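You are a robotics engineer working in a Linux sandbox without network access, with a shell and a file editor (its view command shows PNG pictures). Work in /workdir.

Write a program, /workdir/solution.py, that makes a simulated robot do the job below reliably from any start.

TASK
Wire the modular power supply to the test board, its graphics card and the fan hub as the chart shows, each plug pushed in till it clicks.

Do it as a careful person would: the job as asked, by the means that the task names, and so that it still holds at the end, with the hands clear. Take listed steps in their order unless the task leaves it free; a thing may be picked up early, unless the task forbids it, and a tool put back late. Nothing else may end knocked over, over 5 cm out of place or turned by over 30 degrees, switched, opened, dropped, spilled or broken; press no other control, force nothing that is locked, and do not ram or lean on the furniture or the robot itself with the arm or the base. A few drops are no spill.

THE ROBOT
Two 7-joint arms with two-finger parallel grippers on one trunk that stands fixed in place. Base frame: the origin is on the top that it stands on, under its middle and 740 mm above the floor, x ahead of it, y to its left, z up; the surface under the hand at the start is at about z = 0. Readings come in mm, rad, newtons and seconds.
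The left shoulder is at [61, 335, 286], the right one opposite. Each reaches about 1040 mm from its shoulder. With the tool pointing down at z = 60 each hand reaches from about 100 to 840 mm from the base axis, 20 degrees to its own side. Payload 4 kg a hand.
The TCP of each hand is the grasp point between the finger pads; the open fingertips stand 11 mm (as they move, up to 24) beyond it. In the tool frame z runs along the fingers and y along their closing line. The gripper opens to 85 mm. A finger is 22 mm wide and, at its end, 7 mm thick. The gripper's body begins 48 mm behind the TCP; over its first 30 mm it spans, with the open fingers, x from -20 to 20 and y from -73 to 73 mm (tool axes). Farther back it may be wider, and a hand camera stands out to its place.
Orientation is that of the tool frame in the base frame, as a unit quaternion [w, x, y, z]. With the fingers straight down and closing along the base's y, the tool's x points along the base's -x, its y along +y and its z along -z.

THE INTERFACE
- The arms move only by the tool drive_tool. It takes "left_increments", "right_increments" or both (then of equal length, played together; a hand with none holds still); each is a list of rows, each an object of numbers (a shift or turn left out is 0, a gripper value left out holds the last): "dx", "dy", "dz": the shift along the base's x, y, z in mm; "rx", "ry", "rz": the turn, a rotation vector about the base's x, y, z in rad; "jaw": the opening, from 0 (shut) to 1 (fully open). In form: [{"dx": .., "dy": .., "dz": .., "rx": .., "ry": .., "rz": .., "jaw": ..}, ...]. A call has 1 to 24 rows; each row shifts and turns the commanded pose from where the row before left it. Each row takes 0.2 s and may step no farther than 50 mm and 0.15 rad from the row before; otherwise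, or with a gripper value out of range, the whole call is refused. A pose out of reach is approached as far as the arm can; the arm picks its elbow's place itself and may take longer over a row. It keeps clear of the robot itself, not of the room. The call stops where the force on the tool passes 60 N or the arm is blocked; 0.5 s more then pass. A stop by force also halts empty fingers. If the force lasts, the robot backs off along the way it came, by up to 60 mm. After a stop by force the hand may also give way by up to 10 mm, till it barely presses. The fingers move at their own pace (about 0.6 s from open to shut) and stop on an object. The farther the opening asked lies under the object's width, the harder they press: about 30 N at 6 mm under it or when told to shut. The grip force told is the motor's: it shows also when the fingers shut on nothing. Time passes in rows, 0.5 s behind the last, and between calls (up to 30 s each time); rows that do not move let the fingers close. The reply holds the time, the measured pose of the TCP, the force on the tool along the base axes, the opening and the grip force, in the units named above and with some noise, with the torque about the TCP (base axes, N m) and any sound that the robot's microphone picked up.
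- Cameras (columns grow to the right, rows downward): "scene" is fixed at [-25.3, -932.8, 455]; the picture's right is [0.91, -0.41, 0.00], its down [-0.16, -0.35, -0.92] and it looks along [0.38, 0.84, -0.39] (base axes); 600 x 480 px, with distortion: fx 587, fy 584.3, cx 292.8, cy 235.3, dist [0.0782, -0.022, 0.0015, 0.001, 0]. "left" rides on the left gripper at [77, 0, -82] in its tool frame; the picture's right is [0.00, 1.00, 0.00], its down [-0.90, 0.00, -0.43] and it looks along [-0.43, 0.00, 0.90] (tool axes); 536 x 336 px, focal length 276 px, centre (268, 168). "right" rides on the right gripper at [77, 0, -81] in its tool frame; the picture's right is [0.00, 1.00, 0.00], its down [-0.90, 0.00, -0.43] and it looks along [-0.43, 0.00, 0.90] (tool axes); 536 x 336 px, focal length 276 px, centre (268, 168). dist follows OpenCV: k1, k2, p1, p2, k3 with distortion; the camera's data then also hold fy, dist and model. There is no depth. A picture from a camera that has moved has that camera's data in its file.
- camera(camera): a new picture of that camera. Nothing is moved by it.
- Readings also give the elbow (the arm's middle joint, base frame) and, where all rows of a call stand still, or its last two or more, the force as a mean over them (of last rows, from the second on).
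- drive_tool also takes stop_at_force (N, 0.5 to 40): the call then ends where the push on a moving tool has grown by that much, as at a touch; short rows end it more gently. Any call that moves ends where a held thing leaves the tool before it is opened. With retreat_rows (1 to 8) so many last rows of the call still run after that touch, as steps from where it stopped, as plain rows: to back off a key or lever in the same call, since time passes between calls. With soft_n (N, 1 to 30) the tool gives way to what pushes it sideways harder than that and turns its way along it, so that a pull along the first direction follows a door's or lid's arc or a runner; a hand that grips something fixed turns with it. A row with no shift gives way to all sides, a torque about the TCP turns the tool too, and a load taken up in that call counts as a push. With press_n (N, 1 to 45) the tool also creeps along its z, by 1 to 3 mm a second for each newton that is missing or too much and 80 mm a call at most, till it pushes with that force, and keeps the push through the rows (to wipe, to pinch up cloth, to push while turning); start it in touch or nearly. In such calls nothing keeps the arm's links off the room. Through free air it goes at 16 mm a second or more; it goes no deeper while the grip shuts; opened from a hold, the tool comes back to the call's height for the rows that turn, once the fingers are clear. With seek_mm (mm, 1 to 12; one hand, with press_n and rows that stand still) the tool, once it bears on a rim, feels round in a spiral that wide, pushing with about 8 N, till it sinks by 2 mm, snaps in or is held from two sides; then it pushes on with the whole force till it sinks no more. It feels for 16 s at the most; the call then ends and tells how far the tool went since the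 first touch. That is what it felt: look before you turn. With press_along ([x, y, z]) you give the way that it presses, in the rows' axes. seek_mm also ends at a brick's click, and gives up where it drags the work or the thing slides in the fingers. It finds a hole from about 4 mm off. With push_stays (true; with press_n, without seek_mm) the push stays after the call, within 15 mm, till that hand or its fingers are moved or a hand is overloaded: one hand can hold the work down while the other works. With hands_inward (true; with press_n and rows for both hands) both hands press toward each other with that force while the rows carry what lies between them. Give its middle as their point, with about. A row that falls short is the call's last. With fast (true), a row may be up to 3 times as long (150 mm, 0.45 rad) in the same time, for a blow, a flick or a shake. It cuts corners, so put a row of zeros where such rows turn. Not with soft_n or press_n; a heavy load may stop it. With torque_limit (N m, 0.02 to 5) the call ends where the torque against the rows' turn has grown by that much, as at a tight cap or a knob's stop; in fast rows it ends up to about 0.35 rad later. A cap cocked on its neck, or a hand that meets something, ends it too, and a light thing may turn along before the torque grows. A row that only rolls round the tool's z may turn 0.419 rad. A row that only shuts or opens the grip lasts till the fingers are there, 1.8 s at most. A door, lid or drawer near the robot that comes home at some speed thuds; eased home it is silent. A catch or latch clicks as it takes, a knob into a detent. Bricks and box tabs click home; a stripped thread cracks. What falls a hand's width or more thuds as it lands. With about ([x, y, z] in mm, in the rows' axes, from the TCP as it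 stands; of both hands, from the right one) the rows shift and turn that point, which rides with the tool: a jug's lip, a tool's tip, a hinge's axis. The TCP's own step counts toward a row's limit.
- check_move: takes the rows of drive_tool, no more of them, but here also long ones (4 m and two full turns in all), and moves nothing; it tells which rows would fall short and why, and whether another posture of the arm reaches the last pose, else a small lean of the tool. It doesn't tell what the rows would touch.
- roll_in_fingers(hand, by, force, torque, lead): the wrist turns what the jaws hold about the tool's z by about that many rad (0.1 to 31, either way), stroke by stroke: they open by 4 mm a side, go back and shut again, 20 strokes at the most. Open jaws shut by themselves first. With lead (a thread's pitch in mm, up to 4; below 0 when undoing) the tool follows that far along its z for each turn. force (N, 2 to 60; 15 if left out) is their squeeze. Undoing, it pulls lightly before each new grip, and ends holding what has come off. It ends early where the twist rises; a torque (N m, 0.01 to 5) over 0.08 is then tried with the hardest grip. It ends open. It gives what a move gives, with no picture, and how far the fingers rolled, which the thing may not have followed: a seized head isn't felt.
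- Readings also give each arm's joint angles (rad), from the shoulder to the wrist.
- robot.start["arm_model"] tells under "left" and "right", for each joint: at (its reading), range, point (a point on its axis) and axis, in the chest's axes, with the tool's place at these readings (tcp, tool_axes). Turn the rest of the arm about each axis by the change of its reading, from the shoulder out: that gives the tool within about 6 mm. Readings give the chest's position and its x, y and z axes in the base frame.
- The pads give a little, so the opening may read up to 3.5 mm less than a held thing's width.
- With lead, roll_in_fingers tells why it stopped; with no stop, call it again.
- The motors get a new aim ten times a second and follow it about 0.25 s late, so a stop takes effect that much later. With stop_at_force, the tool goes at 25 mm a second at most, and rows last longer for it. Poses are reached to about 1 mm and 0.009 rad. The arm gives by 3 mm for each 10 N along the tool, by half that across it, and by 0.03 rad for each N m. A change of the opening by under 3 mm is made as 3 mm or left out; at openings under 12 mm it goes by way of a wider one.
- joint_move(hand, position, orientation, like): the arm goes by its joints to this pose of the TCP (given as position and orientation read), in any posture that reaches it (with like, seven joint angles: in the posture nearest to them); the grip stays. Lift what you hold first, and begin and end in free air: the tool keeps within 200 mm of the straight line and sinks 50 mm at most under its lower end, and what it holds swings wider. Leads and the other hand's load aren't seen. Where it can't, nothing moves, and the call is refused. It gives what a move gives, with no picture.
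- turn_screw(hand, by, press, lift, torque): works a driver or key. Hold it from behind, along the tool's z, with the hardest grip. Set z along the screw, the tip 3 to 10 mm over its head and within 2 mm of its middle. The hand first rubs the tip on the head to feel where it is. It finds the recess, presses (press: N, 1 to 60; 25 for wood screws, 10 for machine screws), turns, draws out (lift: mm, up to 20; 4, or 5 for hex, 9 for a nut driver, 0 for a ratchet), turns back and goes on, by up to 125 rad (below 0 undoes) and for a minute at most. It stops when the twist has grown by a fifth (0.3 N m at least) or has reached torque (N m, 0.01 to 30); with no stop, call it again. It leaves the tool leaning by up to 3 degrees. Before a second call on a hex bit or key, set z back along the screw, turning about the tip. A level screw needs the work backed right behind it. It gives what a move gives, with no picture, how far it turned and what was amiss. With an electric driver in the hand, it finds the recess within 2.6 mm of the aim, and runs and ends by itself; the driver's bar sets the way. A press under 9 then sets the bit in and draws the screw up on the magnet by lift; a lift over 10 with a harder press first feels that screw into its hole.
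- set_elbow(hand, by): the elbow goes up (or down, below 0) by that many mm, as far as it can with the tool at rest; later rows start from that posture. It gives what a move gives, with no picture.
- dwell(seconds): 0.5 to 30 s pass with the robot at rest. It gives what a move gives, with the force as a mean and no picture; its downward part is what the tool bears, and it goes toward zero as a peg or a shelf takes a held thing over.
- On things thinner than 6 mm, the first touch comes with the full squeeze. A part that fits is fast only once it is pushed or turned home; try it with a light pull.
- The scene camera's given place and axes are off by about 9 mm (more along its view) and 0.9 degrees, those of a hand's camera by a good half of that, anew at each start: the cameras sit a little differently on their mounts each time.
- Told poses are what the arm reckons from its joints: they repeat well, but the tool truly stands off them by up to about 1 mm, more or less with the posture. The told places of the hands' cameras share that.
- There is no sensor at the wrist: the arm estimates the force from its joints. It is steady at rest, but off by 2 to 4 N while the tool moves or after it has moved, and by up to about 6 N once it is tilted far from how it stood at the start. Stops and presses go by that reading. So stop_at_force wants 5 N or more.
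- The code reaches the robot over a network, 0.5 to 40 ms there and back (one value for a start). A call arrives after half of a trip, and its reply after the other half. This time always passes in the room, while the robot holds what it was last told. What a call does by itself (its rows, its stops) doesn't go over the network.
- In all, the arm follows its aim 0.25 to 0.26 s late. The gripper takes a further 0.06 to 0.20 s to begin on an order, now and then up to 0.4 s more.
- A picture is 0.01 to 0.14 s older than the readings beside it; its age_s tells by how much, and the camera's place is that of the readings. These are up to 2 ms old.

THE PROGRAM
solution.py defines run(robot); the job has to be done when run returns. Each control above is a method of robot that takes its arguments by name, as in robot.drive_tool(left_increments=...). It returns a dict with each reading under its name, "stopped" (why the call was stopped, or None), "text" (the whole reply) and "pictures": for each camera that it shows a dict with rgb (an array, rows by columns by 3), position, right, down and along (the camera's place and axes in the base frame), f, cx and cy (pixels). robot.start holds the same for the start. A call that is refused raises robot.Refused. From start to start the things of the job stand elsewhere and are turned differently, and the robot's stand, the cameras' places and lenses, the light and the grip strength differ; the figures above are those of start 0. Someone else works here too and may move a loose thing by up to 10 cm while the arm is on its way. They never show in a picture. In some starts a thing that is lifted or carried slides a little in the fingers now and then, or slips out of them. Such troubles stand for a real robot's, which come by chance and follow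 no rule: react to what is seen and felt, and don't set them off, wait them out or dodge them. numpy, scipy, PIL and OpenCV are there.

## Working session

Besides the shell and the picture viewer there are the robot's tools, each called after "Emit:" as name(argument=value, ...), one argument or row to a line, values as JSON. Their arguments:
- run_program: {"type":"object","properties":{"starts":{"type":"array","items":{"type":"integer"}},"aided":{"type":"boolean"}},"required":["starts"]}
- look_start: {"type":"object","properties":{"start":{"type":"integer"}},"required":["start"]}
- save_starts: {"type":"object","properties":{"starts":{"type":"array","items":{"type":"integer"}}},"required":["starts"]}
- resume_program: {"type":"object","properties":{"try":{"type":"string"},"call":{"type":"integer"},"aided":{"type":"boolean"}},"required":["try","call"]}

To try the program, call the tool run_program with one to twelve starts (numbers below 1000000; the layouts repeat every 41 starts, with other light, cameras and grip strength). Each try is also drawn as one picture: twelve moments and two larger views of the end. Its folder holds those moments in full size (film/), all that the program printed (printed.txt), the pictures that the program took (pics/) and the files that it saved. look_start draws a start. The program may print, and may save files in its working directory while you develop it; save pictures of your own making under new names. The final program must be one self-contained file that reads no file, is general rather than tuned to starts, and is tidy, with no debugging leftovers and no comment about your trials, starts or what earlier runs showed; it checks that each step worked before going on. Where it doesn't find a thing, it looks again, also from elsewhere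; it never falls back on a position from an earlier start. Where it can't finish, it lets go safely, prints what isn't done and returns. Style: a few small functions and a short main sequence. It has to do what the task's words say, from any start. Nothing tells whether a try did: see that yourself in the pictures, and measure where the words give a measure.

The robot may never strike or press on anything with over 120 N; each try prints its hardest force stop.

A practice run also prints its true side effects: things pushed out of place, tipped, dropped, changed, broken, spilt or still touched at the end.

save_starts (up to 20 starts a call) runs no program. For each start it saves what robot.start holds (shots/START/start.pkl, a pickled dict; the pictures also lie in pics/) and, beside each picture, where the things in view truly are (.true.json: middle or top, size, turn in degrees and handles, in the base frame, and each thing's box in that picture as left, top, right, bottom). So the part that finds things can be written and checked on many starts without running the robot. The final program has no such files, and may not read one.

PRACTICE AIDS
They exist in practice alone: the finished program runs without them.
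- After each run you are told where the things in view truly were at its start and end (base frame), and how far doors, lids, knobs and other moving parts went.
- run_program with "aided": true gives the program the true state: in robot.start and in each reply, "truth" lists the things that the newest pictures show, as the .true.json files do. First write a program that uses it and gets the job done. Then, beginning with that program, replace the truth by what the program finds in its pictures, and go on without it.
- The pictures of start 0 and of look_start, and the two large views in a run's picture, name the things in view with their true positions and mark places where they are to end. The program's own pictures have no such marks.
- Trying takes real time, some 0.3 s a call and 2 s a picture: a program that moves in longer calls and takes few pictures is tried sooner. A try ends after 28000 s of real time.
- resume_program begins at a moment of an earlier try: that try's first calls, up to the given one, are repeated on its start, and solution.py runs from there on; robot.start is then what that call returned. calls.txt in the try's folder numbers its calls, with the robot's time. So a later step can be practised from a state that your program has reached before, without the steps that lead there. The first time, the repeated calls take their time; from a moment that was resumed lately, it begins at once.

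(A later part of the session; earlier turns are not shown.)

```bash
cd /workdir; cat p3_vision.py p4_things.py p5_cell.py
```

```text
# ---------------------------------------------------------------- seeing

# Log ratios red/green and blue/green and log brightness, each against the mat: means, then spreads.
COLOURS = {'black': ([0.3, -0.1, -1.1], [0.13, 0.08, 0.35]), 'blue': ([-0.08, 0.43, -0.8], [0.16, 0.12, 0.4]),
           'white': ([0.3, -0.16, 0.0], [0.09, 0.06, 0.33]), 'red': ([1.35, -0.1, -1.1], [0.3, 0.13, 0.45]),
           'yellow': ([0.55, -0.8, -0.2], [0.15, 0.25, 0.45]), 'green': ([-0.05, -0.5, -0.4], [0.15, 0.13, 0.35]),
           'mat': ([0, 0, -0.2], [0.05, 0.04, 0.4]), 'wire': None, 'any': ([0, 0, 0], [9, 9, 9])}


def box(colour, x, y, z):
    return Record(colour=colour, low=np.array([min(x), min(y), min(z)], float), high=np.array([max(x), max(y), max(z)], float))


def ray_hits(origin, ways, part):
    """How many times its own length each ray goes till it enters a box; infinite where it misses."""
    ways = 1 / (ways + np.float32(1e-9))
    a, b = (part.low - origin).astype('f') * ways, (part.high - origin).astype('f') * ways
    near, far = np.minimum(a, b), np.maximum(a, b)
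    near, far = np.maximum(np.maximum(near[..., 0], near[..., 1]), near[..., 2]), np.minimum(np.minimum(far[..., 0], far[..., 1]), far[..., 2])
    return np.where((near < far) & (near > 0), near, np.inf)


class Shape:
    """A thing made of boxes, sampled along the rims of its faces and all over them, as far as `reach` from its origin."""

    def __init__(self, parts, step, reach=np.inf):
        self.parts, self.colours = parts, sorted({part.colour for part in parts})
        rows = []
        for part, (k, i, j), side in itertools.product(parts, ((0, 1, 2), (1, 2, 0), (2, 0, 1)), (0, 1)):
            size, e = part.high - part.low, np.eye(3)
            corner, normal = part.low + side * size * e[k], (2 * side - 1) * e[k]
            spread = lambda axis, gap: (np.arange(n := int(np.ceil(size[axis] / gap))) + 0.5)[:, None] / n * size * e[axis]
            tail = lambda along, area: [*along, *normal, area, self.colours.index(part.colour)]
            for a, b in ((i, j), (j, i)):
                line = spread(a, step)
                rows += [[*(corner + p + end * size * e[b]), *tail(size * e[a] / len(line), 0)] for p in line for end in (0, 1)]
            if part.colour != 'any':
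                grid = (spread(i, 1.3 * step)[:, None] + spread(j, 1.3 * step)).reshape(-1, 3)
                rows += [[*(corner + p), *tail([0, 0, 0], size[i] * size[j] / len(grid))] for p in grid]
        rows = np.array(rows, 'f')
        rows = rows[norm(rows[:, :3], axis=1) < reach]
        rows = rows[np.all([box_gap(rows[:, :3] + 0.1 * rows[:, 6:9], part.low, part.high) > -0.01 for part in parts], 0)]
        self.points, self.along, self.normals, self.areas, self.layers = rows[:, :3], rows[:, 3:6], rows[:, 6:9], rows[:, 9], rows[:, 10]
        self.middle = self.points.mean(0)

    def facing(self, eyes):
        """How squarely each sample is seen from each eye; zero where it is turned away or hidden."""
        ways = (self.points - eyes[:, None]).astype('f')
        clear = np.all([ray_hits(eyes[:, None], ways, part) > 0.999 for part in self.parts], 0)
        return np.maximum(-(unit(ways) * self.normals).sum(-1), 0) * clear


class View:
    """A picture, ready for shapes to be held against it. `known` lists the poses and boxes of what else is in it."""

    def __init__(self, picture, camera, tint, known=()):
        self.picture, self.camera, self.tint, self.maps = picture, camera, tint, (None,)
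        self.focus, self.centre = picture['f'], (picture['cx'], picture['cy'])
        image = cv2.GaussianBlur(picture['rgb'].astype('f'), (0, 0), 0.7)
        self.tones = tones(image) - np.r_[tint, 0].astype('f')
        mat = norm(self.tones[..., :2], axis=-1) < 0.1
        self.tones[..., 2] -= np.median(self.tones[..., 2][mat]) if mat.mean() > 0.04 else np.percentile(self.tones[..., 2], 75)
        dx, dy = cv2.Scharr(image, -1, 1, 0) / 32, cv2.Scharr(image, -1, 0, 1) / 32
        edges = np.dstack([(dy * dy - dx * dx).mean(2), -2 * (dx * dy).mean(2)])
        self.edges = edges / (cv2.dilate(norm(edges, axis=2), np.ones((5, 5))) + (1 + 0.015 * image.mean(2)) ** 2)[..., None]
        v, u = np.mgrid[0.5:mat.shape[0]:2, 0.5:mat.shape[1]:2]
        rays = np.dstack([(u - self.centre[0]) / self.focus, (v - self.centre[1]) / self.focus, np.ones_like(u)]) @ camera[:3, :3].T
        depth, behind = np.full(u.shape, 1e4, 'f'), np.full(u.shape, -1, np.int8)
        for T, parts in known:
            eye, ways = apply(inv(T), camera[:3, 3]), (rays @ T[:3, :3]).astype('f')
            for part in parts:
                hits = ray_hits(eye, ways, part)
                behind[hits < depth] = list(COLOURS).index(part.colour)
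                depth = np.minimum(depth, hits)
        self.depth, self.behind = (grid.repeat(2, 0).repeat(2, 1) for grid in (depth, behind))

    def among(self, known, correction=pose()):
        return View(self.picture, correction @ self.camera, self.tint, known)

    def likeness(self, colour):
        mean, spread = np.array(COLOURS[colour], 'f')
        return np.tanh(2 - (self.tones - mean) ** 2 @ spread ** -2 / 3)

    def evidence(self, colour):
        """From -1 to 1, how much each pixel speaks for a new thing of that colour. A known thing that may look so explains it away."""
        if colour == 'wire':
            return -self.likeness('mat') * (self.behind < 0)
        if isinstance(colour, tuple):
            return np.max([self.likeness(strand) for strand in colour], 0)
        explained = np.isin(self.behind, [list(COLOURS).index(name) for name in (colour, 'any')])
        return np.minimum(self.likeness(colour), 1 - explained).astype('f')

    def glance(self, colour, points, blur):
        """The evidence for a colour around points, and which of them are in sight."""
        x, y, z = apply(inv(self.camera), points).T
        u, v = (np.round(k / np.maximum(z, 1) * self.focus + centre).astype(int) for k, centre in zip((x, y), self.centre))
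        inside = (u >= 0) & (u < self.depth.shape[1]) & (v >= 0) & (v < self.depth.shape[0]) & (z > 1)
        seen = self.layers([colour], round(blur * self.focus / np.median(z[inside]) if inside.any() else 0, 1))[v * inside, u * inside]
        return seen[:, 2], inside & (z < seen[:, 3] + 3)

    def layers(self, colours, blur):
        """Blurred maps of edges, colour and depth, one under the other for the colours."""
        if self.maps[0] != (colours, blur):
            soft = lambda image: cv2.GaussianBlur(image, (0, 0), blur) if blur else image
            edges = soft(self.edges) * np.float32(np.hypot(1, blur))
            self.maps = (colours, blur), np.vstack([np.dstack([edges, soft(self.evidence(colour)), self.depth]) for colour in colours])
        return self.maps[1]

    def score(self, shape, poses, blur):
        """How well the shape matches at groups of near poses (groups, n, 4, 4): by edges, by colour, and the most these could be."""
        local = (inv(self.camera) @ poses).astype('f')
        facing = shape.facing(inv(local[:, 0])[:, :3, 3])
        used = facing.any(0) | (np.arange(len(shape.areas)) == 0)
        facing, areas, layers = facing[:, None, used], shape.areas[used], shape.layers[used]
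        x, y, z = np.moveaxis(local[..., :3, :3] @ shape.points[used].T + local[..., :3, 3:], 2, 0)
        tx, ty, tz = np.moveaxis(local[..., :3, :3] @ shape.along[used].T, 2, 0)
        far = np.median(z)
        z = np.maximum(z, 1)
        x, y = x / z, y / z
        tx, ty = tx - x * tz, ty - y * tz
        u, v = x * self.focus + self.centre[0], y * self.focus + self.centre[1]
        height, width = self.depth.shape
        pixels = round(2 * blur * self.focus / max(far, 60)) / 2
        maps = self.layers(shape.colours, pixels)
        seen = cv2.remap(maps, u.reshape(-1, len(areas)), (v + layers * height).reshape(-1, len(areas)), cv2.INTER_LINEAR).reshape(*u.shape, 4)
        shown = (u > 0) & (u < width - 1) & (v > 0) & (v < height - 1) & (z < seen[..., 3] + 3)
        length = np.sqrt(tx * tx + ty * ty) + np.float32(1e-6)
        rims, faces = shown * np.minimum(5 * facing, 1), shown * facing * areas
        return np.stack([(rims * (seen[..., 0] * (tx * tx - ty * ty) + seen[..., 1] * 2 * tx * ty) / length).sum(-1), (faces * seen[..., 2]).sum(-1),
                         (rims * length).sum(-1), faces.sum(-1)])


def told(picture):
    return pose(picture['position'], np.stack([picture[k] for k in ('right', 'down', 'along')], 1))


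def tones(image):
    red, green, blue = np.moveaxis(np.log(image + np.float32(6)), -1, 0)
    return np.dstack([red - green, blue - green, green])


def mat_tint(rgb):
    """The commonest colour in a picture of the mat."""
    ratios = tones(cv2.blur(rgb.astype('f'), (5, 5)))[..., :2].reshape(-1, 2)[::7]
    ratios = ratios[ratios[:, 1] - ratios[:, 0] > np.median(ratios[:, 1] - ratios[:, 0])]
    return np.median(ratios, 0)


def nudge(steps, pivot):
    """Poses that shift by steps[..., :3] and turn by steps[..., 3:] degrees about a pivot."""
    axes = Rot.from_rotvec(steps[..., 3:].reshape(-1, 3), degrees=True).as_matrix().reshape(*steps.shape[:-1], 3, 3)
    return pose(steps[..., :3] + pivot - axes @ pivot, axes)


def fit(shape, views, seeds, spread, blurs, penalty=lambda poses: 0, most=16, keep=1):
    """Climbs from seed poses to those where the shape matches best, by ever smaller random steps, one round for each blur."""
    seeds, spread = np.reshape(seeds, (-1, 4, 4)), np.array(spread, float)

    def worth(poses, blur, weights=(1, 0.15, 0, 0)):
        return np.tensordot(weights, sum(view.score(shape, poses, blur) for view in views), 1) - penalty(poses)
    counts = np.geomspace(min(len(seeds), most), min(keep, len(seeds)), len(blurs)).round().astype(int)
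    for blur, count in zip(blurs, counts):
        if count < len(seeds):
            seeds = seeds[np.argsort(-worth(seeds[:, None], blur)[:, 0])[:count]]
        steps = random.normal(size=(count, int(np.clip(400 / count, 12, 60)), 6)) * spread * (blur + 0.15)
        steps = np.concatenate([0 * steps[:, :1], steps, -steps], 1)
        ranks = np.argsort(np.argsort(-worth(seeds[:, None] @ nudge(steps, shape.middle), blur)))
        weights = 0.6 ** (ranks * 25 / steps.shape[1])
        seeds = seeds @ nudge((weights[..., None] * steps).sum(1) / weights.sum(1)[:, None], shape.middle)
    worths = worth(seeds[:, None], 0, (1, 0.3, -0.2, 0))[:, 0]  # In the end, edges that are due but missing count against a pose.
    return seeds[np.argsort(-worths)], np.sort(worths)[::-1]


def fading(first, rounds):
    return np.geomspace(first + 0.1, 0.1, rounds) - 0.1


def straying(expected, spread, views=()):
    """A penalty on poses for lying off an expected one, whose doubt is `spread` (mm and degrees along its axes).

    A single view tells little of distance, so a shift along its line of sight counts much more."""
    sight = 5 / max(spread[:3]) * unit(apply(inv(expected), views[0].camera[:3, 3])) if len(views) == 1 else np.zeros(3)

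    def penalty(poses):
        off = inv(expected) @ poses
        spin = Rot.from_matrix(off[..., :3, :3].reshape(-1, 3, 3)).as_rotvec(degrees=True).reshape(*off.shape[:-2], 3)
        return ((np.concatenate([off[..., :3, 3], spin], -1) / spread) ** 2).sum(-1) + (off[..., :3, 3] @ sight) ** 2
    return penalty


# ---------------------------------------------------------------- the things of the job

WIDTH = {'black': 52.4, 'blue': 22.6, 'white': 18.8, 'red': 14.6}
LEAD = {'black': 335, 'blue': 335, 'white': 430, 'red': 430}
WIRE = {'black': 12, 'blue': 6, 'white': 8, 'red': 7}
STRANDS = {'black': ('red', 'yellow'), 'blue': ('blue',), 'white': ('yellow',), 'red': ('red',)}
NOSE = {'black': 3.9, 'blue': 2.2, 'white': 3.9, 'red': 3.9}


def span(half):
    return -half, half


def pads(width):
    return [box('any', span(11), side * (width / 2 + np.array(layer)), (tip(width) - 37.2, tip(width)))
            for side in (-1, 1) for layer in ((0.15, 1.6), (1.6, 6.75))]


def hand_parts(width):
    links = [box('any', span(x), (side * width / 2, side * (width / 2 + y)), (-60, tip(width) - z))
             for side in (-1, 1) for x, y, z in ((8, 15, 8), (14, 24, 37))]
    return pads(width) + links + [box('any', span(14), span(73), (-80, -32)), box('any', span(40), span(45), (-300, -75))]


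def plug_parts(colour):
    half = WIDTH[colour] / 2
    pins = [y + np.array(span(1.7)) for y in (-7.7, -2.6, 2.6, 7.7)] if colour == 'blue' else [span(half - 1.35)]
    return [box(colour, (-13.2, 0), span(half), span(5)), box(colour, (-13.6, 7), span(2.9), (7.4, 8.6)), box('wire', (-34, -13.2), span(2), span(2)),
            *[box(colour, (0, 9.8), y, span(NOSE[colour] - 0.15)) for y in pins]]


def socket_parts(colour):
    half, high = WIDTH[colour] / 2 + 0.5, NOSE[colour] + 1.8
    return [box(colour, (0, 13), span(half), span(high)), box('any', (-0.05, 0), span(half - 1.5), span(high - 1.5)),
            box('yellow', (1.5, 4.1), span(3.1), (high, high + 1.4))]


def carried(T, parts):
    """Boxes moved by a pose that turns by right angles only."""
    return [box(part.colour, *apply(T, [part.low, part.high]).T) for part in parts]


def upright(x, y, z, lug):
    return pose([x, y, z], turn('ZY', lug, 90))


# Each fixture with its place on the bench, as seen from the power supply; its largest parts come first.
FIXTURES = {
    'power supply': Record(
        place=pose([0, 0, 0]),
        sockets={'black': pose([-83.3, 35.3, 30]), 'blue': pose([-83.3, -40.8, 30]), 'white': pose([-83.3, 35.3, 63.8]), 'red': pose([-83.3, -40.8, 63.8])},
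        parts=[box('black', span(70), span(74.5), (0, 85))]),
    'test board': Record(
        place=pose([-151, 215.5, 0]),
        sockets={'black': upright(36, -76.3, 32.5, -90), 'white': upright(101, 44.5, 32.5, 0), 'red': upright(-59.5, -60.6, 116.5, 180)},
        parts=[box('white', span(127.5), span(101.6), (0, 8)), box('black', span(114), span(88), (8, 19.5)), box('black', (-70, -53), (-80.5, 60), (26, 103.4)),
               box('any', (-34, 98), (-45.4, -41.6), (19.5, 51.5)), box('black', (-5, 65), (-28, 42), (19.5, 58.6)), box('any', (-53, -51), (-80.5, 95), (19.5, 104.6)),
               box('any', (-72, -52), (95, 96.5), (19.5, 105)), box('any', (-20, 60), (68, 96), (19.5, 50)), box('white', (85, 100), (72, 92), (19.5, 46))]),
    'fan hub': Record(
        place=pose([-241, 0, 0]),
        sockets={'blue': upright(6, 0, 26, 0)},
        parts=[box('black', span(21.2), span(35.2), (0, 12)), box('green', span(19), span(33), (12, 13)), box('white', span(11.5), span(57.5), (0, 2))]
        + [box('white', (-15.3, -10.9), (y - 5, y + 5), (13, 18.6)) for y in (-24, -8, 8, 24)]),
}
BENCH = [part for fixture in FIXTURES.values() for part in carried(fixture.place, fixture.parts[:3])]
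for fixture in FIXTURES.values():
    fixture.parts += [part for colour, T in fixture.sockets.items() for part in carried(T, socket_parts(colour))]
BLACK_LOOP = [box('any', (-172, -142), (35, 70), (30, 60)), box('any', (-170, -138), (70, 180), (42, 90)), box('any', (-156, -108), (130, 180), (60, 124))]
WALLS = [box('any', (230, 400), span(2000), (0, 2000)), box('any', span(2000), (730, 900), (0, 2000))]
CHART, CHART_LEAN = [box('any', (0, 100), span(235), (0, 305))], pose(axes=turn('y', 29))
CHART_FOOT = [box('white', (0, 14), span(210), (0, 0.5)), box('mat', (-14, 0), span(210), (0, 0.4))]
UNSEEN = [box('any', (120, 800), span(800), (0, 125)), box('any', (400, 800), (-150, 800), (0, 270)), box('any', (590, 800), span(800), (0, 2000)),
          box('any', span(800), (480, 800), (0, 2000))]


# ---------------------------------------------------------------- the work cell

UP = (0, 0, 1)
SURROUNDINGS = {(name, colour): Shape(carried(inv(T), fixture.parts), 2, 35 if name == 'test board' else 45)
                for name, fixture in FIXTURES.items() for colour, T in fixture.sockets.items()}


class Cell:
    """The robot and what it knows of the things around it."""

    def __init__(self, robot):
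        self.robot, self.last, self.sounds = robot, robot.start, []
        self.things, self.seated, self.keep_out = {}, {}, [(pose(), UNSEEN)]
        self.left, self.right = self.arms = Arm(self, 'left'), Arm(self, 'right')

    def call(self, what, **arguments):
        try:
            self.last = getattr(self.robot, what)(**arguments)
        except self.robot.Refused as reason:
            raise Trouble(f'a move was refused: {reason}')
        self.sounds.append(str(self.last.get('heard', '')))
        return self.last

    def heard(self, sound, since):
        return sum(sounds.count(sound) for sounds in self.sounds[since:])

    def known(self, arms=None, fixtures=True):
        """The poses and boxes of what the cameras are expected to show."""
        hands = [(arm.tool, hand_parts(arm.width)) for arm in arms or self.arms]
        return hands + [*self.seated.values()] + [*self.things.values()] * fixtures

    def clearance(self, points, table=True):
        """The distance from points to the table, the things on it and the robot's mast."""
        x, y, z = np.moveaxis(points, -1, 0)
        mast = np.stack([40 - 0.35 * (np.clip(z, 100, 700) - 100), 0 * y, np.minimum(z, 700)], -1)
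        gaps = np.minimum(z if table else np.inf, norm(points - mast, axis=-1) - 45)
        loop = [(self.things['power supply'][0], BLACK_LOOP)] if sum(colour == 'black' for _, colour in self.seated) == 2 else []
        for T, parts in [*self.things.values(), *self.seated.values(), *self.keep_out, *loop]:
            gaps = np.minimum(gaps, parts_gap(points @ inv(T)[:3, :3].T + inv(T)[:3, 3], parts))
        return gaps

    def hidden(self, point, eyes, arm):
        """From which eyes a known thing or the arm's hand covers the point."""
        ways = (eyes - point).astype('f')
        return np.any([ray_hits(apply(inv(T), point), ways @ T[:3, :3], part) < 1 for T, parts in self.known([arm]) for part in parts], 0)

    def take_turn(self, point):
        """The arm on the side of a point, with the other one out of its way."""
        arm = self.left if point[1] > 0 else self.right
        arm.other.retire()
        return arm

    def done(self, job):
        return (job.fixture, job.colour) in self.seated

    def socket(self, job):
        return self.things[job.fixture][0] @ FIXTURES[job.fixture].sockets[job.colour]


def parts_gap(points, parts):
    low, high = np.array([(part.low, part.high) for part in parts], 'f').transpose(1, 2, 0)
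    out = [np.maximum(low[k] - points[..., k, None].astype('f'), points[..., k, None].astype('f') - high[k]) for k in range(3)]
    return (np.sqrt(sum(np.maximum(k, 0) ** 2 for k in out)) + np.minimum(np.maximum(np.maximum(out[0], out[1]), out[2]), 0)).min(-1)


def quality(shape, views, T):
    """The shares of a shape's edges and colours that the views bear out."""
    edges, colours, rims, faces = sum(view.score(shape, T[None, None], 0) for view in views).ravel()
    return edges / (rims + 20), colours / (faces + 20)


def calibrate(arm, targets):
    """Takes pictures from above, and finds from them the colour of the mat and, by the fingers, how the camera truly sits."""
    shots = [(arm.look(np.array(target), 400, UP), arm.tool) for target in targets]
    arm.tint = np.median([mat_tint(view.picture['rgb']) for view, _ in shots], 0)
    seeds = nudge(random.normal(size=(3000, 6)) * [6, 6, 9, 0, 0, 0], np.zeros(3))
    fingers, _ = fit(Shape(pads(arm.width), 2), [View(view.picture, arm.lens, arm.tint) for view, _ in shots], seeds,
                     [1, 1, 1, 0.2, 0.2, 0.2], fading(2.5, 40), straying(pose(), [6, 6, 6, 0.4, 0.4, 0.4]), most=40)
    arm.lens = inv(fingers[0]) @ arm.lens
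    return [View(view.picture, tool @ arm.lens, arm.tint, [(tool, hand_parts(85))]) for view, tool in shots]


def survey(cell):
    """Finds the fixtures and the chart from above, and gives each arm a place to wait at."""
    views = [view for arm in cell.arms for view in calibrate(arm, [(300, 130 * arm.side, 0), (380, 220 * arm.side, 0), (300, 330 * arm.side, 0)])]
    shape, grid = Shape(BENCH, 20), np.mgrid[280:700:25, -400:150:25, 0:1].reshape(3, -1).T
    bench = fit(shape, views, pose(grid), [1, 1, 0, 0, 0, 0.3], fading(12, 12), most=4)[0][0]
    print('bench', six(bench), np.round(quality(shape, views, bench), 2))  # dbg
    if quality(shape, views, bench)[1] < 0.2:
        raise Trouble('the power supply and the test board were not found')
    seeds = bench @ nudge(random.uniform(-1, 1, (1500, 6)) * [60, 70, 0, 0, 0, 12] + [0, 305, 0, 0, 0, 0], np.zeros(3))
    chart = fit(Shape(CHART_FOOT, 8), views, seeds, [1, 3, 0, 0, 0, 0.4], fading(6, 12), most=6)[0][0]
    cell.things = {name: (bench @ fixture.place, fixture.parts) for name, fixture in FIXTURES.items()}
    cell.things['chart'], cell.keep_out = (chart @ CHART_LEAN, CHART), [(bench, WALLS)]
    for arm in cell.arms:
        waits = [arm.plan([pose([250, y * arm.side, 400], turn('ZY', 0, 180))]) for y in ((430, 400) if arm.side > 0 else (580, 550))]
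        arm.rest = min(waits, key=lambda wait: wait[0])[1][0]
        arm.retire()


def measure_fixture(cell, job, slant=0.5):
    """Looks at the job's socket from close by, slanting off its axis, and corrects the pose of its fixture. Returns the views."""
    socket, (T, parts) = cell.socket(job), cell.things[job.fixture]
    arm, shape = cell.take_turn(socket[:3, 3]), Shape(parts, 2 if job.fixture == 'fan hub' else 5)
    ways = unit(UP - 0.65 / slant * socket[:3, 0]) + [(0, -0.35, 0), (0, 0.35, 0)] - slant * socket[2, 0] * socket[:3, 2]
    shots = [(arm.look(socket[:3, 3], 170, way), cell.known(fixtures=False)) for way in ways]
    views = [view.among(rest) for view, rest in shots]
    seeds = T @ nudge(random.normal(size=(100, 6)) * [4, 4, 0, 0, 0, 0.5], np.zeros(3))
    found = fit(shape, views, seeds, [1, 1, 0, 0, 0, 0.3], fading(2, 14), straying(T, [4, 4, 1, 1, 1, 0.4]), most=4)[0][0]
    print(' fixture', job.fixture, six(found), six(inv(T) @ found), np.round(quality(shape, views, found), 2))  # dbg
    cell.things[job.fixture] = found, parts
    return [view.among(rest + [*cell.things.values()]) for view, rest in shots]


def locate_socket(job, arm, view):
    """Where the job's socket appears to be in a view, in which the arm holds a plug before it."""
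    socket = arm.cell.socket(job)
    view = view.among(arm.cell.known(fixtures=False) + [(arm.plug, plug_parts(job.colour))])
    seeds = socket @ pose(random.normal(size=(150, 3)) * 2)
    return fit(SURROUNDINGS[job.fixture, job.colour], [view], seeds, [1, 1, 1, 0, 0, 0], fading(1, 10), straying(socket, [1.5] * 6, [view]), most=3)[0][0]
```

```bash
cd /workdir; cat p6_plugs.py p7_plan.py
```

```text
# ---------------------------------------------------------------- finding plugs

PLUGS = {colour: Shape(plug_parts(colour), 2 if colour != 'black' else 2.5) for colour in WIDTH}
CORNERS = {colour: [p for part in plug_parts(colour) for p in itertools.product(*zip(part.low, part.high))] for colour in WIDTH}
HEART = np.array([-3., 0, 1])


def spots(cell, colour, views, low, high, step):
    """The points between two corners at which the views agree best on a lump of a plug's colour."""
    def votes(what, blur):
        evidence, seen = np.array([view.glance(what, points, blur) for view in views]).transpose(1, 0, 2)
        return ((evidence + 1) * seen).sum(0) / np.maximum(seen.sum(0), 2)
    points = np.mgrid[tuple(slice(a, b, step) for a, b in zip(low, high))].reshape(3, -1).T.astype(float)
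    points = points[votes(colour, 4.5) > 0.65 + 0.003 * points[:, 2]]
    points, found = points[cell.clearance(points) > 1], []
    worth = votes(colour, 4.5) - 0.3 * votes(colour, 10 + WIDTH[colour] / 2) - 0.004 * points[:, 2]
    if colour == 'white':  # So much else is white that its yellow lead must show beside it.
        worth += 2 * np.minimum(votes(STRANDS[colour], 14), 0.5)
    while len(points) and len(found) < 8:
        near = norm(points - points[worth.argmax()], axis=1) < 14 + WIDTH[colour] / 2
        found.append(points[near & (worth > worth.max() - 0.2)].mean(0))
        points, worth = points[~near], worth[~near]
    return found


def fit_plug(colour, views, spot):
    """The pose of the plug at a spot, however it lies. One that seems to hover just over the table is set down on it."""
    shape, wide, n = PLUGS[colour], WIDTH[colour], 2000
    axes = np.concatenate([Rot.random(n // 2, random).as_matrix(), turn('ZYX', *(random.normal(size=(3, n // 2)) * [[500], [10], [20]]))])
    seeds = pose(spot + random.normal(size=(n, 3)) * 2, axes) @ pose(random.normal(size=(n, 1)) * [0, wide / 5, 0] - HEART)
    height = lambda poses: apply(poses, CORNERS[colour])[..., 2].min(-1)
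    sunk = lambda poses: 4 * np.minimum(height(poses) + 0.5, 0) ** 2
    seeds[:, 2, 3] -= np.minimum(height(seeds), 0)
    spread = [1, wide / 20, 1, 4, 4, 2 + 30 / wide]
    best = fit(shape, views, seeds, spread, fading(2.2, 10), sunk, most=40, keep=4)[0][0]
    flips = [pose([-3.5 * (end > 0), y, 0], turn('xz', roll, end)) for roll in (0, 90, 180, 270) for end in (0, 180) for y in (-wide / 5, 0, wide / 5)]
    P = fit(shape, views, best @ flips, spread, fading(1.2, 14), sunk, most=24, keep=8)[0][0]
    sight = np.mean([view.camera[:3, 3] for view in views], 0) - P[:3, 3]
    return P, pose(-sight / sight[2] * height(P) * (height(P) < 3)) @ P


def plugs_near(arm, colour, spot, most, strict):
    """Looks closely at a spot and at the plugs around it. Returns their poses and the views."""
    views, aims, found = [], [], []
    for _ in range(3):
        aims.append(spot)
        views.append(arm.look(spot, 165, (-0.3, 0.3 * arm.side, 1)))
        views.append(arm.look(spot, 165, UP, views[-1:]))
        points = spots(arm.cell, colour, views, np.maximum(aims[0] - [90, 90, 40], [70, -1e3, 4]), aims[0] + [90, 90, 30], 3)[:most + 1]
        spot = next((point for point in points[:most] if norm(aims - point, axis=1).min() > 35), None)
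        if spot is None:
            break
    for point in points:
        seen, P = fit_plug(colour, views, point)
        edges, colours = quality(PLUGS[colour], views, seen)
        note('plug', colour, P, round(seen[2, 3] - P[2, 3], 1), round(edges, 2), round(colours, 2))  # dbg
        if edges * (colours + 0.3) > strict and all(norm(change(P, other)[0]) > 12 for other in found):
            found.append(P)
            if len(found) == most:
                break
    return found, views


def find_plugs(cell, job):
    """Searches for the lead's loose plugs, where it is expected first and then over the whole table. Yields them with their views."""
    job.views, visited = [], [(0, 0, 0)]
    for middle in (job.near, job.near + random.normal(size=3) * [60, 60, 0], (300, -330, 0), (300, 330, 0), (330, 0, 0)):
        arm = cell.take_turn(middle)
        with suppress(Trouble):
            job.views = job.views[-4:] + [arm.look(np.array(middle), 370, (0, 0.3 * side, 1)) for side in (arm.side, -arm.side)]
            fresh = [spot for spot in spots(cell, job.colour, job.views, (90, -650, 6), (640, 650, 130), 5) if norm(visited - spot, axis=1).min() > 50
                     and (job.anchor is None or norm(spot - job.anchor[:3, 3]) < LEAD[job.colour])]
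            for spot in fresh[:2]:
                note('spot', job.colour, pose(spot))  # dbg
                visited.append(spot)
                yield plugs_near(cell.take_turn(spot), job.colour, spot, 2 if job.anchor is None else 1, 0.19 * 0.75 ** job.vain_searches)


def refit(colour, views, P, doubt):
    """The pose of a plug that is expected at P, give or take `doubt`. A single view must make a strong case for a large change."""
    def search(doubt):
        seeds = P @ nudge(random.normal(size=(800, 6)) * doubt * np.linspace(0, 2, 800)[:, None], HEART)
        poses, worths = fit(PLUGS[colour], views, seeds, np.minimum(doubt, [1, 1, 1, 4, 4, 3]), fading(max(1, doubt[2] / 3), 14), straying(P, doubt, views), most=10)
        return poses[0], worths[0]
    (close, worth), (far, more) = search(np.minimum(doubt, [0.6, 0.6, 0.6, 1.5, 1.5, 1.5])), search(np.array(doubt))
    found = far if more > (max(worth + 18, 10) if len(views) == 1 else worth) else close
    note('refit', colour, found, six(inv(P) @ found), round(worth), round(more), np.round(quality(PLUGS[colour], views, found), 2))  # dbg
    return found


def trace(cell, colour, views, P):
    """Points 10 mm apart along a lead, from the back of its plug on."""
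    bends, n = np.zeros((12, 3)), 1000
    for spread in (0.15, 0.12, 0.1, 0.08, 0.06, 0.04, 0.03):
        tried = bends + random.normal(size=(n, 12, 3)) * spread * random.random((n, 1, 1))
        points = apply(P, [-13., 0, 0]) + 10 * np.cumsum(unit(np.cumsum(tried, 1) - P[:3, 0]), 1)
        evidence, seen = np.array([view.glance(STRANDS[colour], points.reshape(-1, 3), 15 * spread + 1) for view in views]).transpose(1, 0, 2)
        worth = ((evidence + 0.6) * seen).sum(0).reshape(n, -1) - 10 * (tried ** 2).sum(2) + 0.3 * np.minimum(cell.clearance(points) - 2, 0)
        bends = tried[(best := np.argsort(-worth.sum(1)))[:15]].mean(0)
    borne_out = ((evidence + 0.65) * seen).sum(0).reshape(n, -1)[best[0]] > 0
    return points[best[0]][:np.argmin([*(borne_out[1:] | borne_out[:-1]), False]) + 1]


def plug_in_socket(job, views):
    """The pose of a plug that is seen in the job's socket, by the lead that comes out of it; else None."""
    near = straying(job.socket @ ahead(-2), [4, 1, 1, 2, 4, 4])
    penalty = lambda poses: near(poses) + 10 * np.maximum((inv(job.socket) @ poses)[..., 0, 3] - 1, 0) ** 2
    seeds = job.socket @ pose(random.uniform(-8, 1, (800, 1)) * [1, 0, 0]) @ nudge(random.normal(size=(800, 6)) * [0, 0.5, 0.5, 1, 3, 3], np.array([5., 0, 0]))
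    P = fit(PLUGS[job.colour], views, seeds, [1, 0.7, 0.7, 1, 2, 2], fading(0.6, 10), penalty, most=12)[0][0]
    evidence, seen = np.array([view.glance(STRANDS[job.colour], apply(P, np.mgrid[-44:-28:2, -2:3:2, 0:1].reshape(3, -1).T), 1.5) for view in views]).transpose(1, 0, 2)
    sign = np.where(seen, evidence, -0.7).mean() + 2 * quality(PLUGS[job.colour], views, P)[0]
    print('  in socket?', round(float(sign), 2), six(inv(job.socket) @ P))  # dbg
    return P if sign > (0.2 if job.colour == 'white' else -0.2) else None  # The black lead has yellow strands, too.


# ---------------------------------------------------------------- choosing grips and ways

PLAY = 7
HALF_TURN = pose(axes=turn('z', 180))


def leaning(lean, roll=0):
    """A tool that points down at a plug's latch, leant towards its lead and rolled about it."""
    return pose(axes=turn('XYX', roll, -lean, 180))


def finger_points(width):
    """Points on the fingers, both shut on that width and open around it."""
    pad = [(x, y, z) for x in (-11, -5.5, 0, 5.5, 11) for y in (0.5, PLAY + 7) for z in (0, 7, 16, 27)]
    link = [(x * side, PLAY + y, z) for side in (-1, 1) for x, y, z in ((8, 15, 9), (8, 15, 22), (14, 22, 38), (14, 0, 38), (14, 24, 52))]
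    return np.array([(x, side * (width / 2 + y), tip(width) - z) for x, y, z in pad + link for side in (-1, 1)])


def grip_table(colour, kind):
    """Tool poses in a plug's frame that hold it by the sides of its body, by the sides of its nose, or flat by its nose and latch."""
    half, nose, stiff = WIDTH[colour] / 2, NOSE[colour], colour == 'black'
    (rear, fore), high, width, frame = {'body': ((-13, 0), 5, 2 * half, pose()), 'nose': ((2, 9.5), nose, 2 * half - 2.8, pose()),
                                         'flat': ((2, 8), 3.5, nose + 8.6, pose([0, 0, 4.3 - nose / 2], turn('x', 90)))}[kind]
    face = np.mgrid[rear + 0.25:fore:0.5, 0:1, -high + 0.25:high:0.5].reshape(3, -1).T
    spared, table = np.mgrid[-28:2.1, 0:1, -high - 1:high + 1.1].reshape(3, -1).T, []
    for lean, aside, deep in itertools.product(range(-180, 180, 10), np.arange(-10.5, 11, 1.5), range(10)):
        G = ahead((rear + fore) / 2) @ leaning(lean) @ pose([aside, 0, deep - tip(width)])
        under = lambda points, rim: ((np.abs((local := apply(inv(G), points))[:, 0]) < 11 - rim) & (local[:, 2] < tip(width) - rim)).sum() / 4
        area = under(face, 0.6)
        if area > 15 and (kind == 'body' or not under(spared, 0)):
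            weak = (40 + 30 * stiff) / np.sqrt(area) + abs(aside) / 20 + 12 * stiff * max(0, 1 - abs(lean - 90) / 35)
            front = apply(G, [(x, 0, tip(width)) for x in span(11)])[:, 0].max()
            table.append(Record(pose=frame @ G, width=width, kind=kind, lean=lean, weak=weak, front=front))
    return table


GRIPS = {(colour, kind): grip_table(colour, kind) for colour in WIDTH for kind in ('body', 'nose', 'flat')}


def lead_grips(colour, P, lead, k):
    """Grips on the k-th point of the lead of a plug at P."""
    way, width = unit(lead[k - 1] - lead[k + 1]), WIRE[colour]
    side = unit(np.cross(UP, way))
    frame = inv(P) @ pose(lead[k], np.c_[way, side, np.cross(way, side)])
    return [Record(pose=frame @ leaning(lean, roll) @ pose([0, 0, deep - tip(width)]), width=width, kind='lead', lean=lean, weak=10 + k / 2 + 16 / deep + abs(roll) / 20)
            for lean in range(-45, 46, 15) for roll in (-40, -20, 0, 20, 40) for deep in (2, 4, 7, 11)]


def grip_costs(cell, grips, P, margin=0.4):
    """How badly each grip points or crowds the things around a plug at P."""
    tools, costs = P @ np.array([grip.pose for grip in grips]), np.full(len(grips), float(BLOCKED))
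    some = tools[:, 2, 2] < margin / 20 - 0.32
    fingers = apply(tools[some], finger_points(grips[0].width))
    gaps = cell.clearance(fingers).min(1)
    costs[some] = crowding(gaps - margin, 4) / 3 + BLOCKED * (gaps < margin) + 3 * (1 + tools[some, 2, 2])
    if grips[0].kind == 'lead':
        costs[some] += 3 * crowding(cell.clearance(fingers, table=False).min(1), 12)
    return costs


def blinds(grip):
    """Whether the hand's camera, with this grip, cannot see both the plug's nose and the socket before it."""
    x, _, z = apply(grip, [77., 0, -82])
    return not 22 < abs(np.degrees(np.arctan2(-x, z)) % 360 - 90) < 85


def best_grips(cell, grips, *poses):
    """For each lean the grip that does best at all these poses of the plug, with the camera on either side."""
    costs, best = sum(grip_costs(cell, grips, P) for P in poses) + [grip.weak for grip in grips], {}
    for k in np.argsort(costs)[:(costs < BLOCKED).sum()]:
        best.setdefault(grips[k].lean, k)
    return [Record(**{**vars(grips[k]), 'pose': G, 'cost': costs[k] + 7 * (grips[k].kind == 'body' and blinds(G))})
            for k in list(best.values())[:10] for G in (grips[k].pose, grips[k].pose @ HALF_TURN)]


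def rolled(P, offset, play):
    """The poses that jaws can roll a plug into by at most `play` degrees, if they meet its sides or, with an offset of 90 degrees, its faces."""
    roll = (np.degrees(np.arctan2(P[2, 1], P[2, 2])) + offset + 90) % 180 - 90
    if abs(P[2, 0]) > 0.85:
        return [P]
    return [P @ pose(axes=turn('x', jaws - roll)) for jaws in 3 * np.unique(np.round(np.clip([-18, 0, 18, roll * (abs(roll) > 18)], roll - play, roll + play) / 3)) if abs(jaws) < 62]


def route(cell, start, goal):
    """Plug poses from a start to a goal, over the things and the leads between them."""
    for height in range(min(55 + 20 * len(cell.seated), 135), 220, 25):
        a, b = (raised(P, max(0, height - P[2, 3])) for P in (start, goal))
        if cell.clearance(np.linspace(a[:3, 3], b[:3, 3], 20)).min() > 30:
            break
    return np.array([P for P, after in ((a, start), (b, goal)) if P[2, 3] > after[2, 3] + 5] + [goal])


def approach(cell, P, socket):
    return np.array([P, *route(cell, P, socket @ ahead(-32)), socket])


def strain(job, grip, poses):
    """A cost for plug poses that would pull at the lead's other end, given that the lead needs room to bend."""
    if job.anchor is None:
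        return np.zeros(len(poses))
    bend = 7.5 * WIRE[job.colour]
    held, spare = (grip.pose[:3, 3], -15) if grip.kind == 'lead' else ([-bend, 0, 0], 10)
    return crowding(LEAD[job.colour] + spare - bend - norm(held) - norm(apply(poses, held) - apply(job.anchor, [-bend, 0, 0]), axis=-1), 70)


def poised(tool, gap):
    """Where a hand comes from to take something that lies: partly from behind and mostly from above."""
    return pose(gap * unit([0, 0, 2.] - tool[:3, 2])) @ tool


def hands_apart(grip, takes):
    """The gaps between a hand with this grip on a plug and the other hand with each of those."""
    tools = inv(grip.pose) @ np.array([take.pose for take in takes])
    balls, fingers = apply(tools, HAND_BALLS[:, :3]), apply(tools, finger_points(takes[0].width))
    gaps = norm(balls[:, :, None] - HAND_BALLS[:, :3], axis=-1) - HAND_BALLS[:, 3:] - HAND_BALLS[:, 3]
    return np.min([gaps.min((1, 2)) / 2, *(parts_gap(fingers, hand_parts(grip.width + play)).min(1) for play in (0, 2 * PLAY))], 0)


def socket_grips(cell, job):
    """The grips that suit the job's socket, each with the effort that it takes either arm to bring it there.

    Some stay far back on the plug, to leave room for another hand. The stiff black lead gives way towards the latch's far side only."""
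    grips = [grip for grip in GRIPS[job.colour, 'body'] if job.colour != 'black' or grip.lean <= 90]
    takes = {take.pose.tobytes(): take for limit in (30, -2, -5) for take in best_grips(cell, [grip for grip in grips if grip.front < limit], job.socket)}
    way = approach(cell, job.socket @ ahead(-32), job.socket)[-3:]
    for take in takes.values():
        take.efforts = {arm: arm.plan(way @ take.pose, None, [arm.other.rest])[0] for arm in cell.arms}
    return list(takes.values())


def take_costs(job, taker, grip):
    """What it costs an arm to take a plug that is held by this grip with each of the grips that suit the socket."""
    gaps = hands_apart(grip, job.takes)
    costs = [take.cost + take.efforts[taker] / (1 + (take.efforts[taker] < BLOCKED)) for take in job.takes]
    return costs + crowding(gaps - 1.5, 4) / 2 + BLOCKED * ((gaps < 1.5) | (grip.kind in ('body', 'lead')))


def standoff(tool):
    """Where a hand waits before it takes a plug from the other one."""
    return tool @ pose([22, 0, -60])


def plan_direct(job, arm, grip, P, q):
    """The cost of taking the held plug from P straight into the socket."""
    cost = grip_costs(arm.cell, [grip], job.socket @ ahead(-3), -3)[0]
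    if grip.kind != 'body' or cost >= BLOCKED:
        return BLOCKED
    return cost + arm.plan(between(*approach(arm.cell, P, job.socket) @ grip.pose), q, [arm.other.rest])[0]


def plan_handover(job, giver, grip, P, q, tries=20):
    """The best place and grip for the other hand to take the plug over and bring it to the socket."""
    cell, taker, n = giver.cell, giver.other, 30000
    takes, best = take_costs(job, taker, grip), Record(cost=BLOCKED)
    if takes.min() >= BLOCKED:
        return best
    which = random.choice(np.flatnonzero(takes < BLOCKED), n)
    twists = Rot.from_rotvec(random.normal(size=(n, 3)) * random.uniform(0.3, 1.3, (n, 1))) * Rot.from_rotvec(random.random((n, 1)) * change(P, job.socket)[1])
    places = pose((P[:3, 3] + job.socket[:3, 3]) / 2 * [1, 1, 0] + random.uniform([-160, -200, 90], [120, 200, 220], (n, 3)), twists.as_matrix() @ P[:3, :3])
    gives, tools = places @ grip.pose, places @ np.array([take.pose for take in job.takes])[which]
    detour = (angle(places, P) + angle(places, job.socket) - angle(P, job.socket)) * WIRE[job.colour]
    costs = (takes[which] + detour / 3 + BLOCKED * (detour > 24) + strain(job, grip, places)
             + sum(norm(places[:, :3, 3] - T[:3, 3], axis=1) for T in (P, job.socket)) / 100 + 2 * angle(P, job.socket)
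             + 8 * (np.maximum(gives[:, 2, 2] + 0.7, 0) + np.maximum(tools[:, 2, 2] + 0.7, 0) + np.abs(tools[:, 2, 1]) / 2) + 6 * (tools[:, 2, 0] < 0))
    wrists = [apply(T, [0, 0, -HAND]) for T in (gives, tools)]
    costs += crowding((wrists[1] - wrists[0])[:, 1] * taker.side, 250) + sum(arm.stretch(wrist) for arm, wrist in zip((giver, taker), wrists))
    few = np.argsort(costs)[:3000]
    costs[few] += crowding(cell.clearance(places[few, :3, 3]) - 45, 50)
    for k in few[np.argsort(costs[few] + giver.roughly(gives[few]) + taker.roughly(standoff(tools[few])))[:tries]]:
        cost, chain = giver.plan(between(P @ grip.pose, *route(cell, P, places[k]) @ grip.pose), q, [taker.rest])
        if costs[k] + cost < best.cost:
            path = [standoff(tools[k]), tools[k]] + between(*approach(cell, places[k], job.socket) @ job.takes[which[k]].pose)
            more, postures = taker.plan(path, None, [chain[-1], chain[-1], giver.rest])
            if costs[k] + cost + more < best.cost:
                best = Record(cost=costs[k] + cost + more, place=places[k], tool=tools[k], posture=postures[0])
    return best


def choose_take(job, giver):
    """The grip with which the waiting hand can best take the plug, as it now sits in the other one, and bring it to the socket."""
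    taker, P = giver.other, giver.plug
    costs = take_costs(job, taker, giver.grip) + [15 * angle(P @ take.pose, taker.tool) for take in job.takes]
    for k in np.argsort(costs)[:min(8, (costs < BLOCKED).sum())]:
        there, onward = between(taker.tool, P @ job.takes[k].pose), between(*approach(giver.cell, P, job.socket) @ job.takes[k].pose)
        if taker.plan(there + onward, taker.joints, [giver.joints] * len(there) + [giver.rest])[0] < BLOCKED:
            return job.takes[k]
    raise Trouble('the plug has turned in the fingers')


def clutter(views, points):
    """The share of points that something loose lies on."""
    evidence, seen = np.array([view.glance('wire', points.reshape(-1, 3), 0) for view in views]).transpose(1, 0, 2)
    return np.clip(np.where(seen, evidence, 0.3).min(0), 0, 1).reshape(points.shape[:-1]).mean(-1)


def at_socket(job, P):
    return norm(change(P, job.socket)[0]) < 22 and angle(P, job.socket) < 0.7


def holds(cell, job, plug, views):
    """The ways to hold a plug: what the grip is for, the plug's pose once it is held, and the grips."""
    if at_socket(job, plug):
        yield 'socket', plug, best_grips(cell, GRIPS[job.colour, 'body'], plug, job.socket)
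        return
    for P in rolled(plug, 90, 30):
        yield 'handover', P, best_grips(cell, GRIPS[job.colour, 'flat'], P)
    for P in rolled(plug, 0, 75 * NOSE[job.colour] / WIDTH[job.colour] * (job.colour != 'black')):
        yield 'socket', P, best_grips(cell, GRIPS[job.colour, 'body'], P, job.socket)
        yield 'handover', P, best_grips(cell, GRIPS[job.colour, 'nose'], P)
        yield 'table', P, best_grips(cell, GRIPS[job.colour, 'body'], P)[:6]
    lead = trace(cell, job.colour, views, plug)
    for k in range(1, len(lead) - 1):
        yield 'table', plug, best_grips(cell, lead_grips(job.colour, plug, lead, k), plug)[:8]


def pick_options(cell, job, plug, views):
    """The grips on a plug that either arm can reach, with their costs."""
    for use, P, grips in holds(cell, job, plug, views):
        onward = approach(cell, P, job.socket) if use == 'socket' else np.array([P, raised(P, 80)])
        for grip, arm in itertools.product(grips, job.arms):
            tool = P @ grip.pose
            later = take_costs(job, arm.other, grip).min() if use == 'handover' else 0
            if later + arm.roughly(tool[None])[0] < BLOCKED:
                effort, chain = arm.plan([poised(tool, 60), tool] + between(*onward @ grip.pose), None, [arm.other.rest])
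                landing = [(x, side * (grip.width / 2 + y), tip(grip.width)) for x in (-10, -5, 0, 5, 10) for y in (4, 9, 14) for side in (-1, 1)]
                cost = (grip.cost + 40 * clutter(views, apply(tool, landing)) + norm(change(plug, job.socket)[0]) / 8 + 25 * angle(P, plug)
                        + (use == 'socket') * (20 + WIDTH[job.colour] / 2) * abs(P[2, 0] - job.socket[2, 0])
                        + sum(3 + 10 * (angle(T, tool) < 0.15) + 6 * (norm(change(T, tool)[0]) < 15) for kind, T in job.tried if kind == grip.kind))
                if effort < BLOCKED:
                    yield Record(use=use, cost=cost, effort=effort, later=later, arm=arm, grip=grip, plug=plug, held=P, postures=chain)


def plan_pick(cell, job, plugs, views):
    """Which plug to take, with which hand, grip and posture; None if no hand can get at one."""
    options, best = [option for plug in plugs for option in pick_options(cell, job, plug, views)], Record(total=np.inf)
    options.sort(key=lambda option: option.cost + option.effort + option.later)
    for (use, extra), arm in itertools.product((('socket', 0), ('handover', 0), ('table', 85)), cell.arms):
        for option in [option for option in options if option.use == use and option.arm is arm][:5]:
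            if option.cost + option.later + extra < best.total:
                start = (job, arm, option.grip, option.held, option.postures[1])
                onward = 10 * (arm.side * job.home[1] < 0) if use == 'table' else plan_direct(*start) if use == 'socket' else plan_handover(*start).cost
                option.total = option.cost + option.effort / 2 + extra + onward
                print('  option', use, arm.name, option.grip.kind, option.grip.lean, option.grip.pose[:3, 0].round(1), round(option.grip.pose[0, 3]), round(option.cost, 1), round(option.effort, 1), round(option.total, 1))  # dbg
                best = min(best, option, key=lambda option: option.total)
    return best if options else None


def plan_lift(job, arm):
    """Two tool poses: one from which the held plug's whole lead hangs free, and one as high over the free table."""
    places = np.array([arm.plug[:3, 3], job.home * [1, 1.45, 0]]) * [1, 1, 0] + [0, 0, LEAD[job.colour] + 50]
    tilts = Rot.from_rotvec(np.cumsum(random.normal(size=(150, 2, 3)) * 0.6, 1).reshape(-1, 3)).as_matrix().reshape(-1, 2, 3, 3)
    return min(pose(places, tilts @ arm.tool[:3, :3]), key=lambda way: arm.plan(between(arm.tool, *way), arm.joints)[0] + 3 * way[1, 2, 2])


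def retake_costs(job, cell, places):
    """A rough cost of taking a plug from each place again, even if it comes to lie a little turned.

    For an upright socket it is taken by its nose, and best by the arm that its latch is to face."""
    level = pose(places[:, :3, 3] * [1, 1, 0] + [0, 0, 5.3], turn('z', np.degrees(np.arctan2(places[:, 1, 0], places[:, 0, 0]))))
    roomiest, upright = level[cell.clearance(level[:, :3, 3], table=False).argmax()], job.socket[2, 0] < -0.5
    grips = best_grips(cell, GRIPS[job.colour, 'nose'], roomiest) if upright else best_grips(cell, GRIPS[job.colour, 'body'], roomiest, job.socket)
    costs = [np.full(len(level), 70)]
    for grip in grips[:12]:
        turned = [level @ pose(axes=turn('z', yaw)) for yaw in (0, -8, 12)]
        fingers = [grip_costs(cell, [grip] * len(P), P) for P in turned]
        for arm in cell.arms:
            exact, *others = [arm.roughly(P @ grip.pose) + cost for P, cost in zip(turned, fingers)]
            onward = 40 * max(0, -arm.side * job.socket[1, 2]) if upright else arm.roughly((job.socket @ grip.pose)[None])
            costs.append(exact + np.minimum(others, 30).sum(0) / 3 + onward + grip.cost / 2)
    return np.min(costs, 0) + 2 * angle(level, job.socket)


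def plan_lay_down(job, arm):
    """Tool poses that bring the held plug to a free place on the table, where it is easy to take again.

    A stiff lead lets it lie only where it points away from the hinge, the point at which the lead bends."""
    cell, P, n = arm.cell, arm.plug, 30000
    tilts = random.uniform([0, -20, -180], [360, 50, 180], (n, 3)) * np.c_[np.ones(n), np.repeat(random.random((n, 1)) < 0.5, 2, 1)]
    places = pose(random.uniform(np.clip(P[:3, 3] - 280, [130, -540, 0], [600, 540, 0]), np.clip(P[:3, 3] + 280, [130, -540, 0], [600, 540, 0]), (n, 3)), turn('ZYX', *tilts.T))
    places[:, 2, 3] += 2 - apply(places, np.r_[CORNERS[job.colour], apply(arm.grip.pose, finger_points(arm.grip.width))])[..., 2].min(1)
    costs = (angle(places, P) * (WIRE[job.colour] / 6) ** 2 + norm(places[:, :3, 3] - job.home, axis=1) / 60 + 2 * strain(job, arm.grip, places) + 10 * norm(places[:, 2, :3] - UP, axis=1)
             + 10 * np.maximum((places @ arm.grip.pose)[:, 2, 2] + 0.7, 0) + 4 * crowding(cell.clearance(places[:, :3, 3], table=False) - 30, 50))
    costs += sum(15 * np.maximum(1 - norm(places[:, :2, 3] - spot[:2], axis=1) / 120, 0) for spot in job.laid)
    sway = (places[:, :3, 3] - job.hinge) * [1, 1, 0]
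    costs += (WIRE[job.colour] / 6) ** 4 * (norm(places[:, :3, 0] - unit(sway), axis=1) + np.maximum(1 - norm(sway, axis=1) / 90, 0))
    places, costs = places[np.argsort(costs)[:1200]], np.sort(costs)[:1200]
    around = places[:, None, :3, 3] * [1, 1, 0] + np.mgrid[-45:46:15, -45:46:15, 3:4].reshape(3, -1).T
    costs += 50 * clutter(job.views, around) + arm.roughly(raised(places @ arm.grip.pose, 40)) + retake_costs(job, cell, places) / (1 + (job.colour != 'black'))
    part = arm.grip.pose if arm.grip.kind == 'lead' else pose()
    ways = [np.array([*route(cell, P @ part, raised(places[k] @ part, 15)) @ inv(part), places[k]]) for k in np.argsort(costs)[:12]]
    efforts = [arm.plan(between(arm.tool, *way @ arm.grip.pose), arm.joints)[0] + strain(job, arm.grip, way).max() for way in ways]
    return ways[np.argmin(np.sort(costs)[:12] + efforts)] @ arm.grip.pose
```

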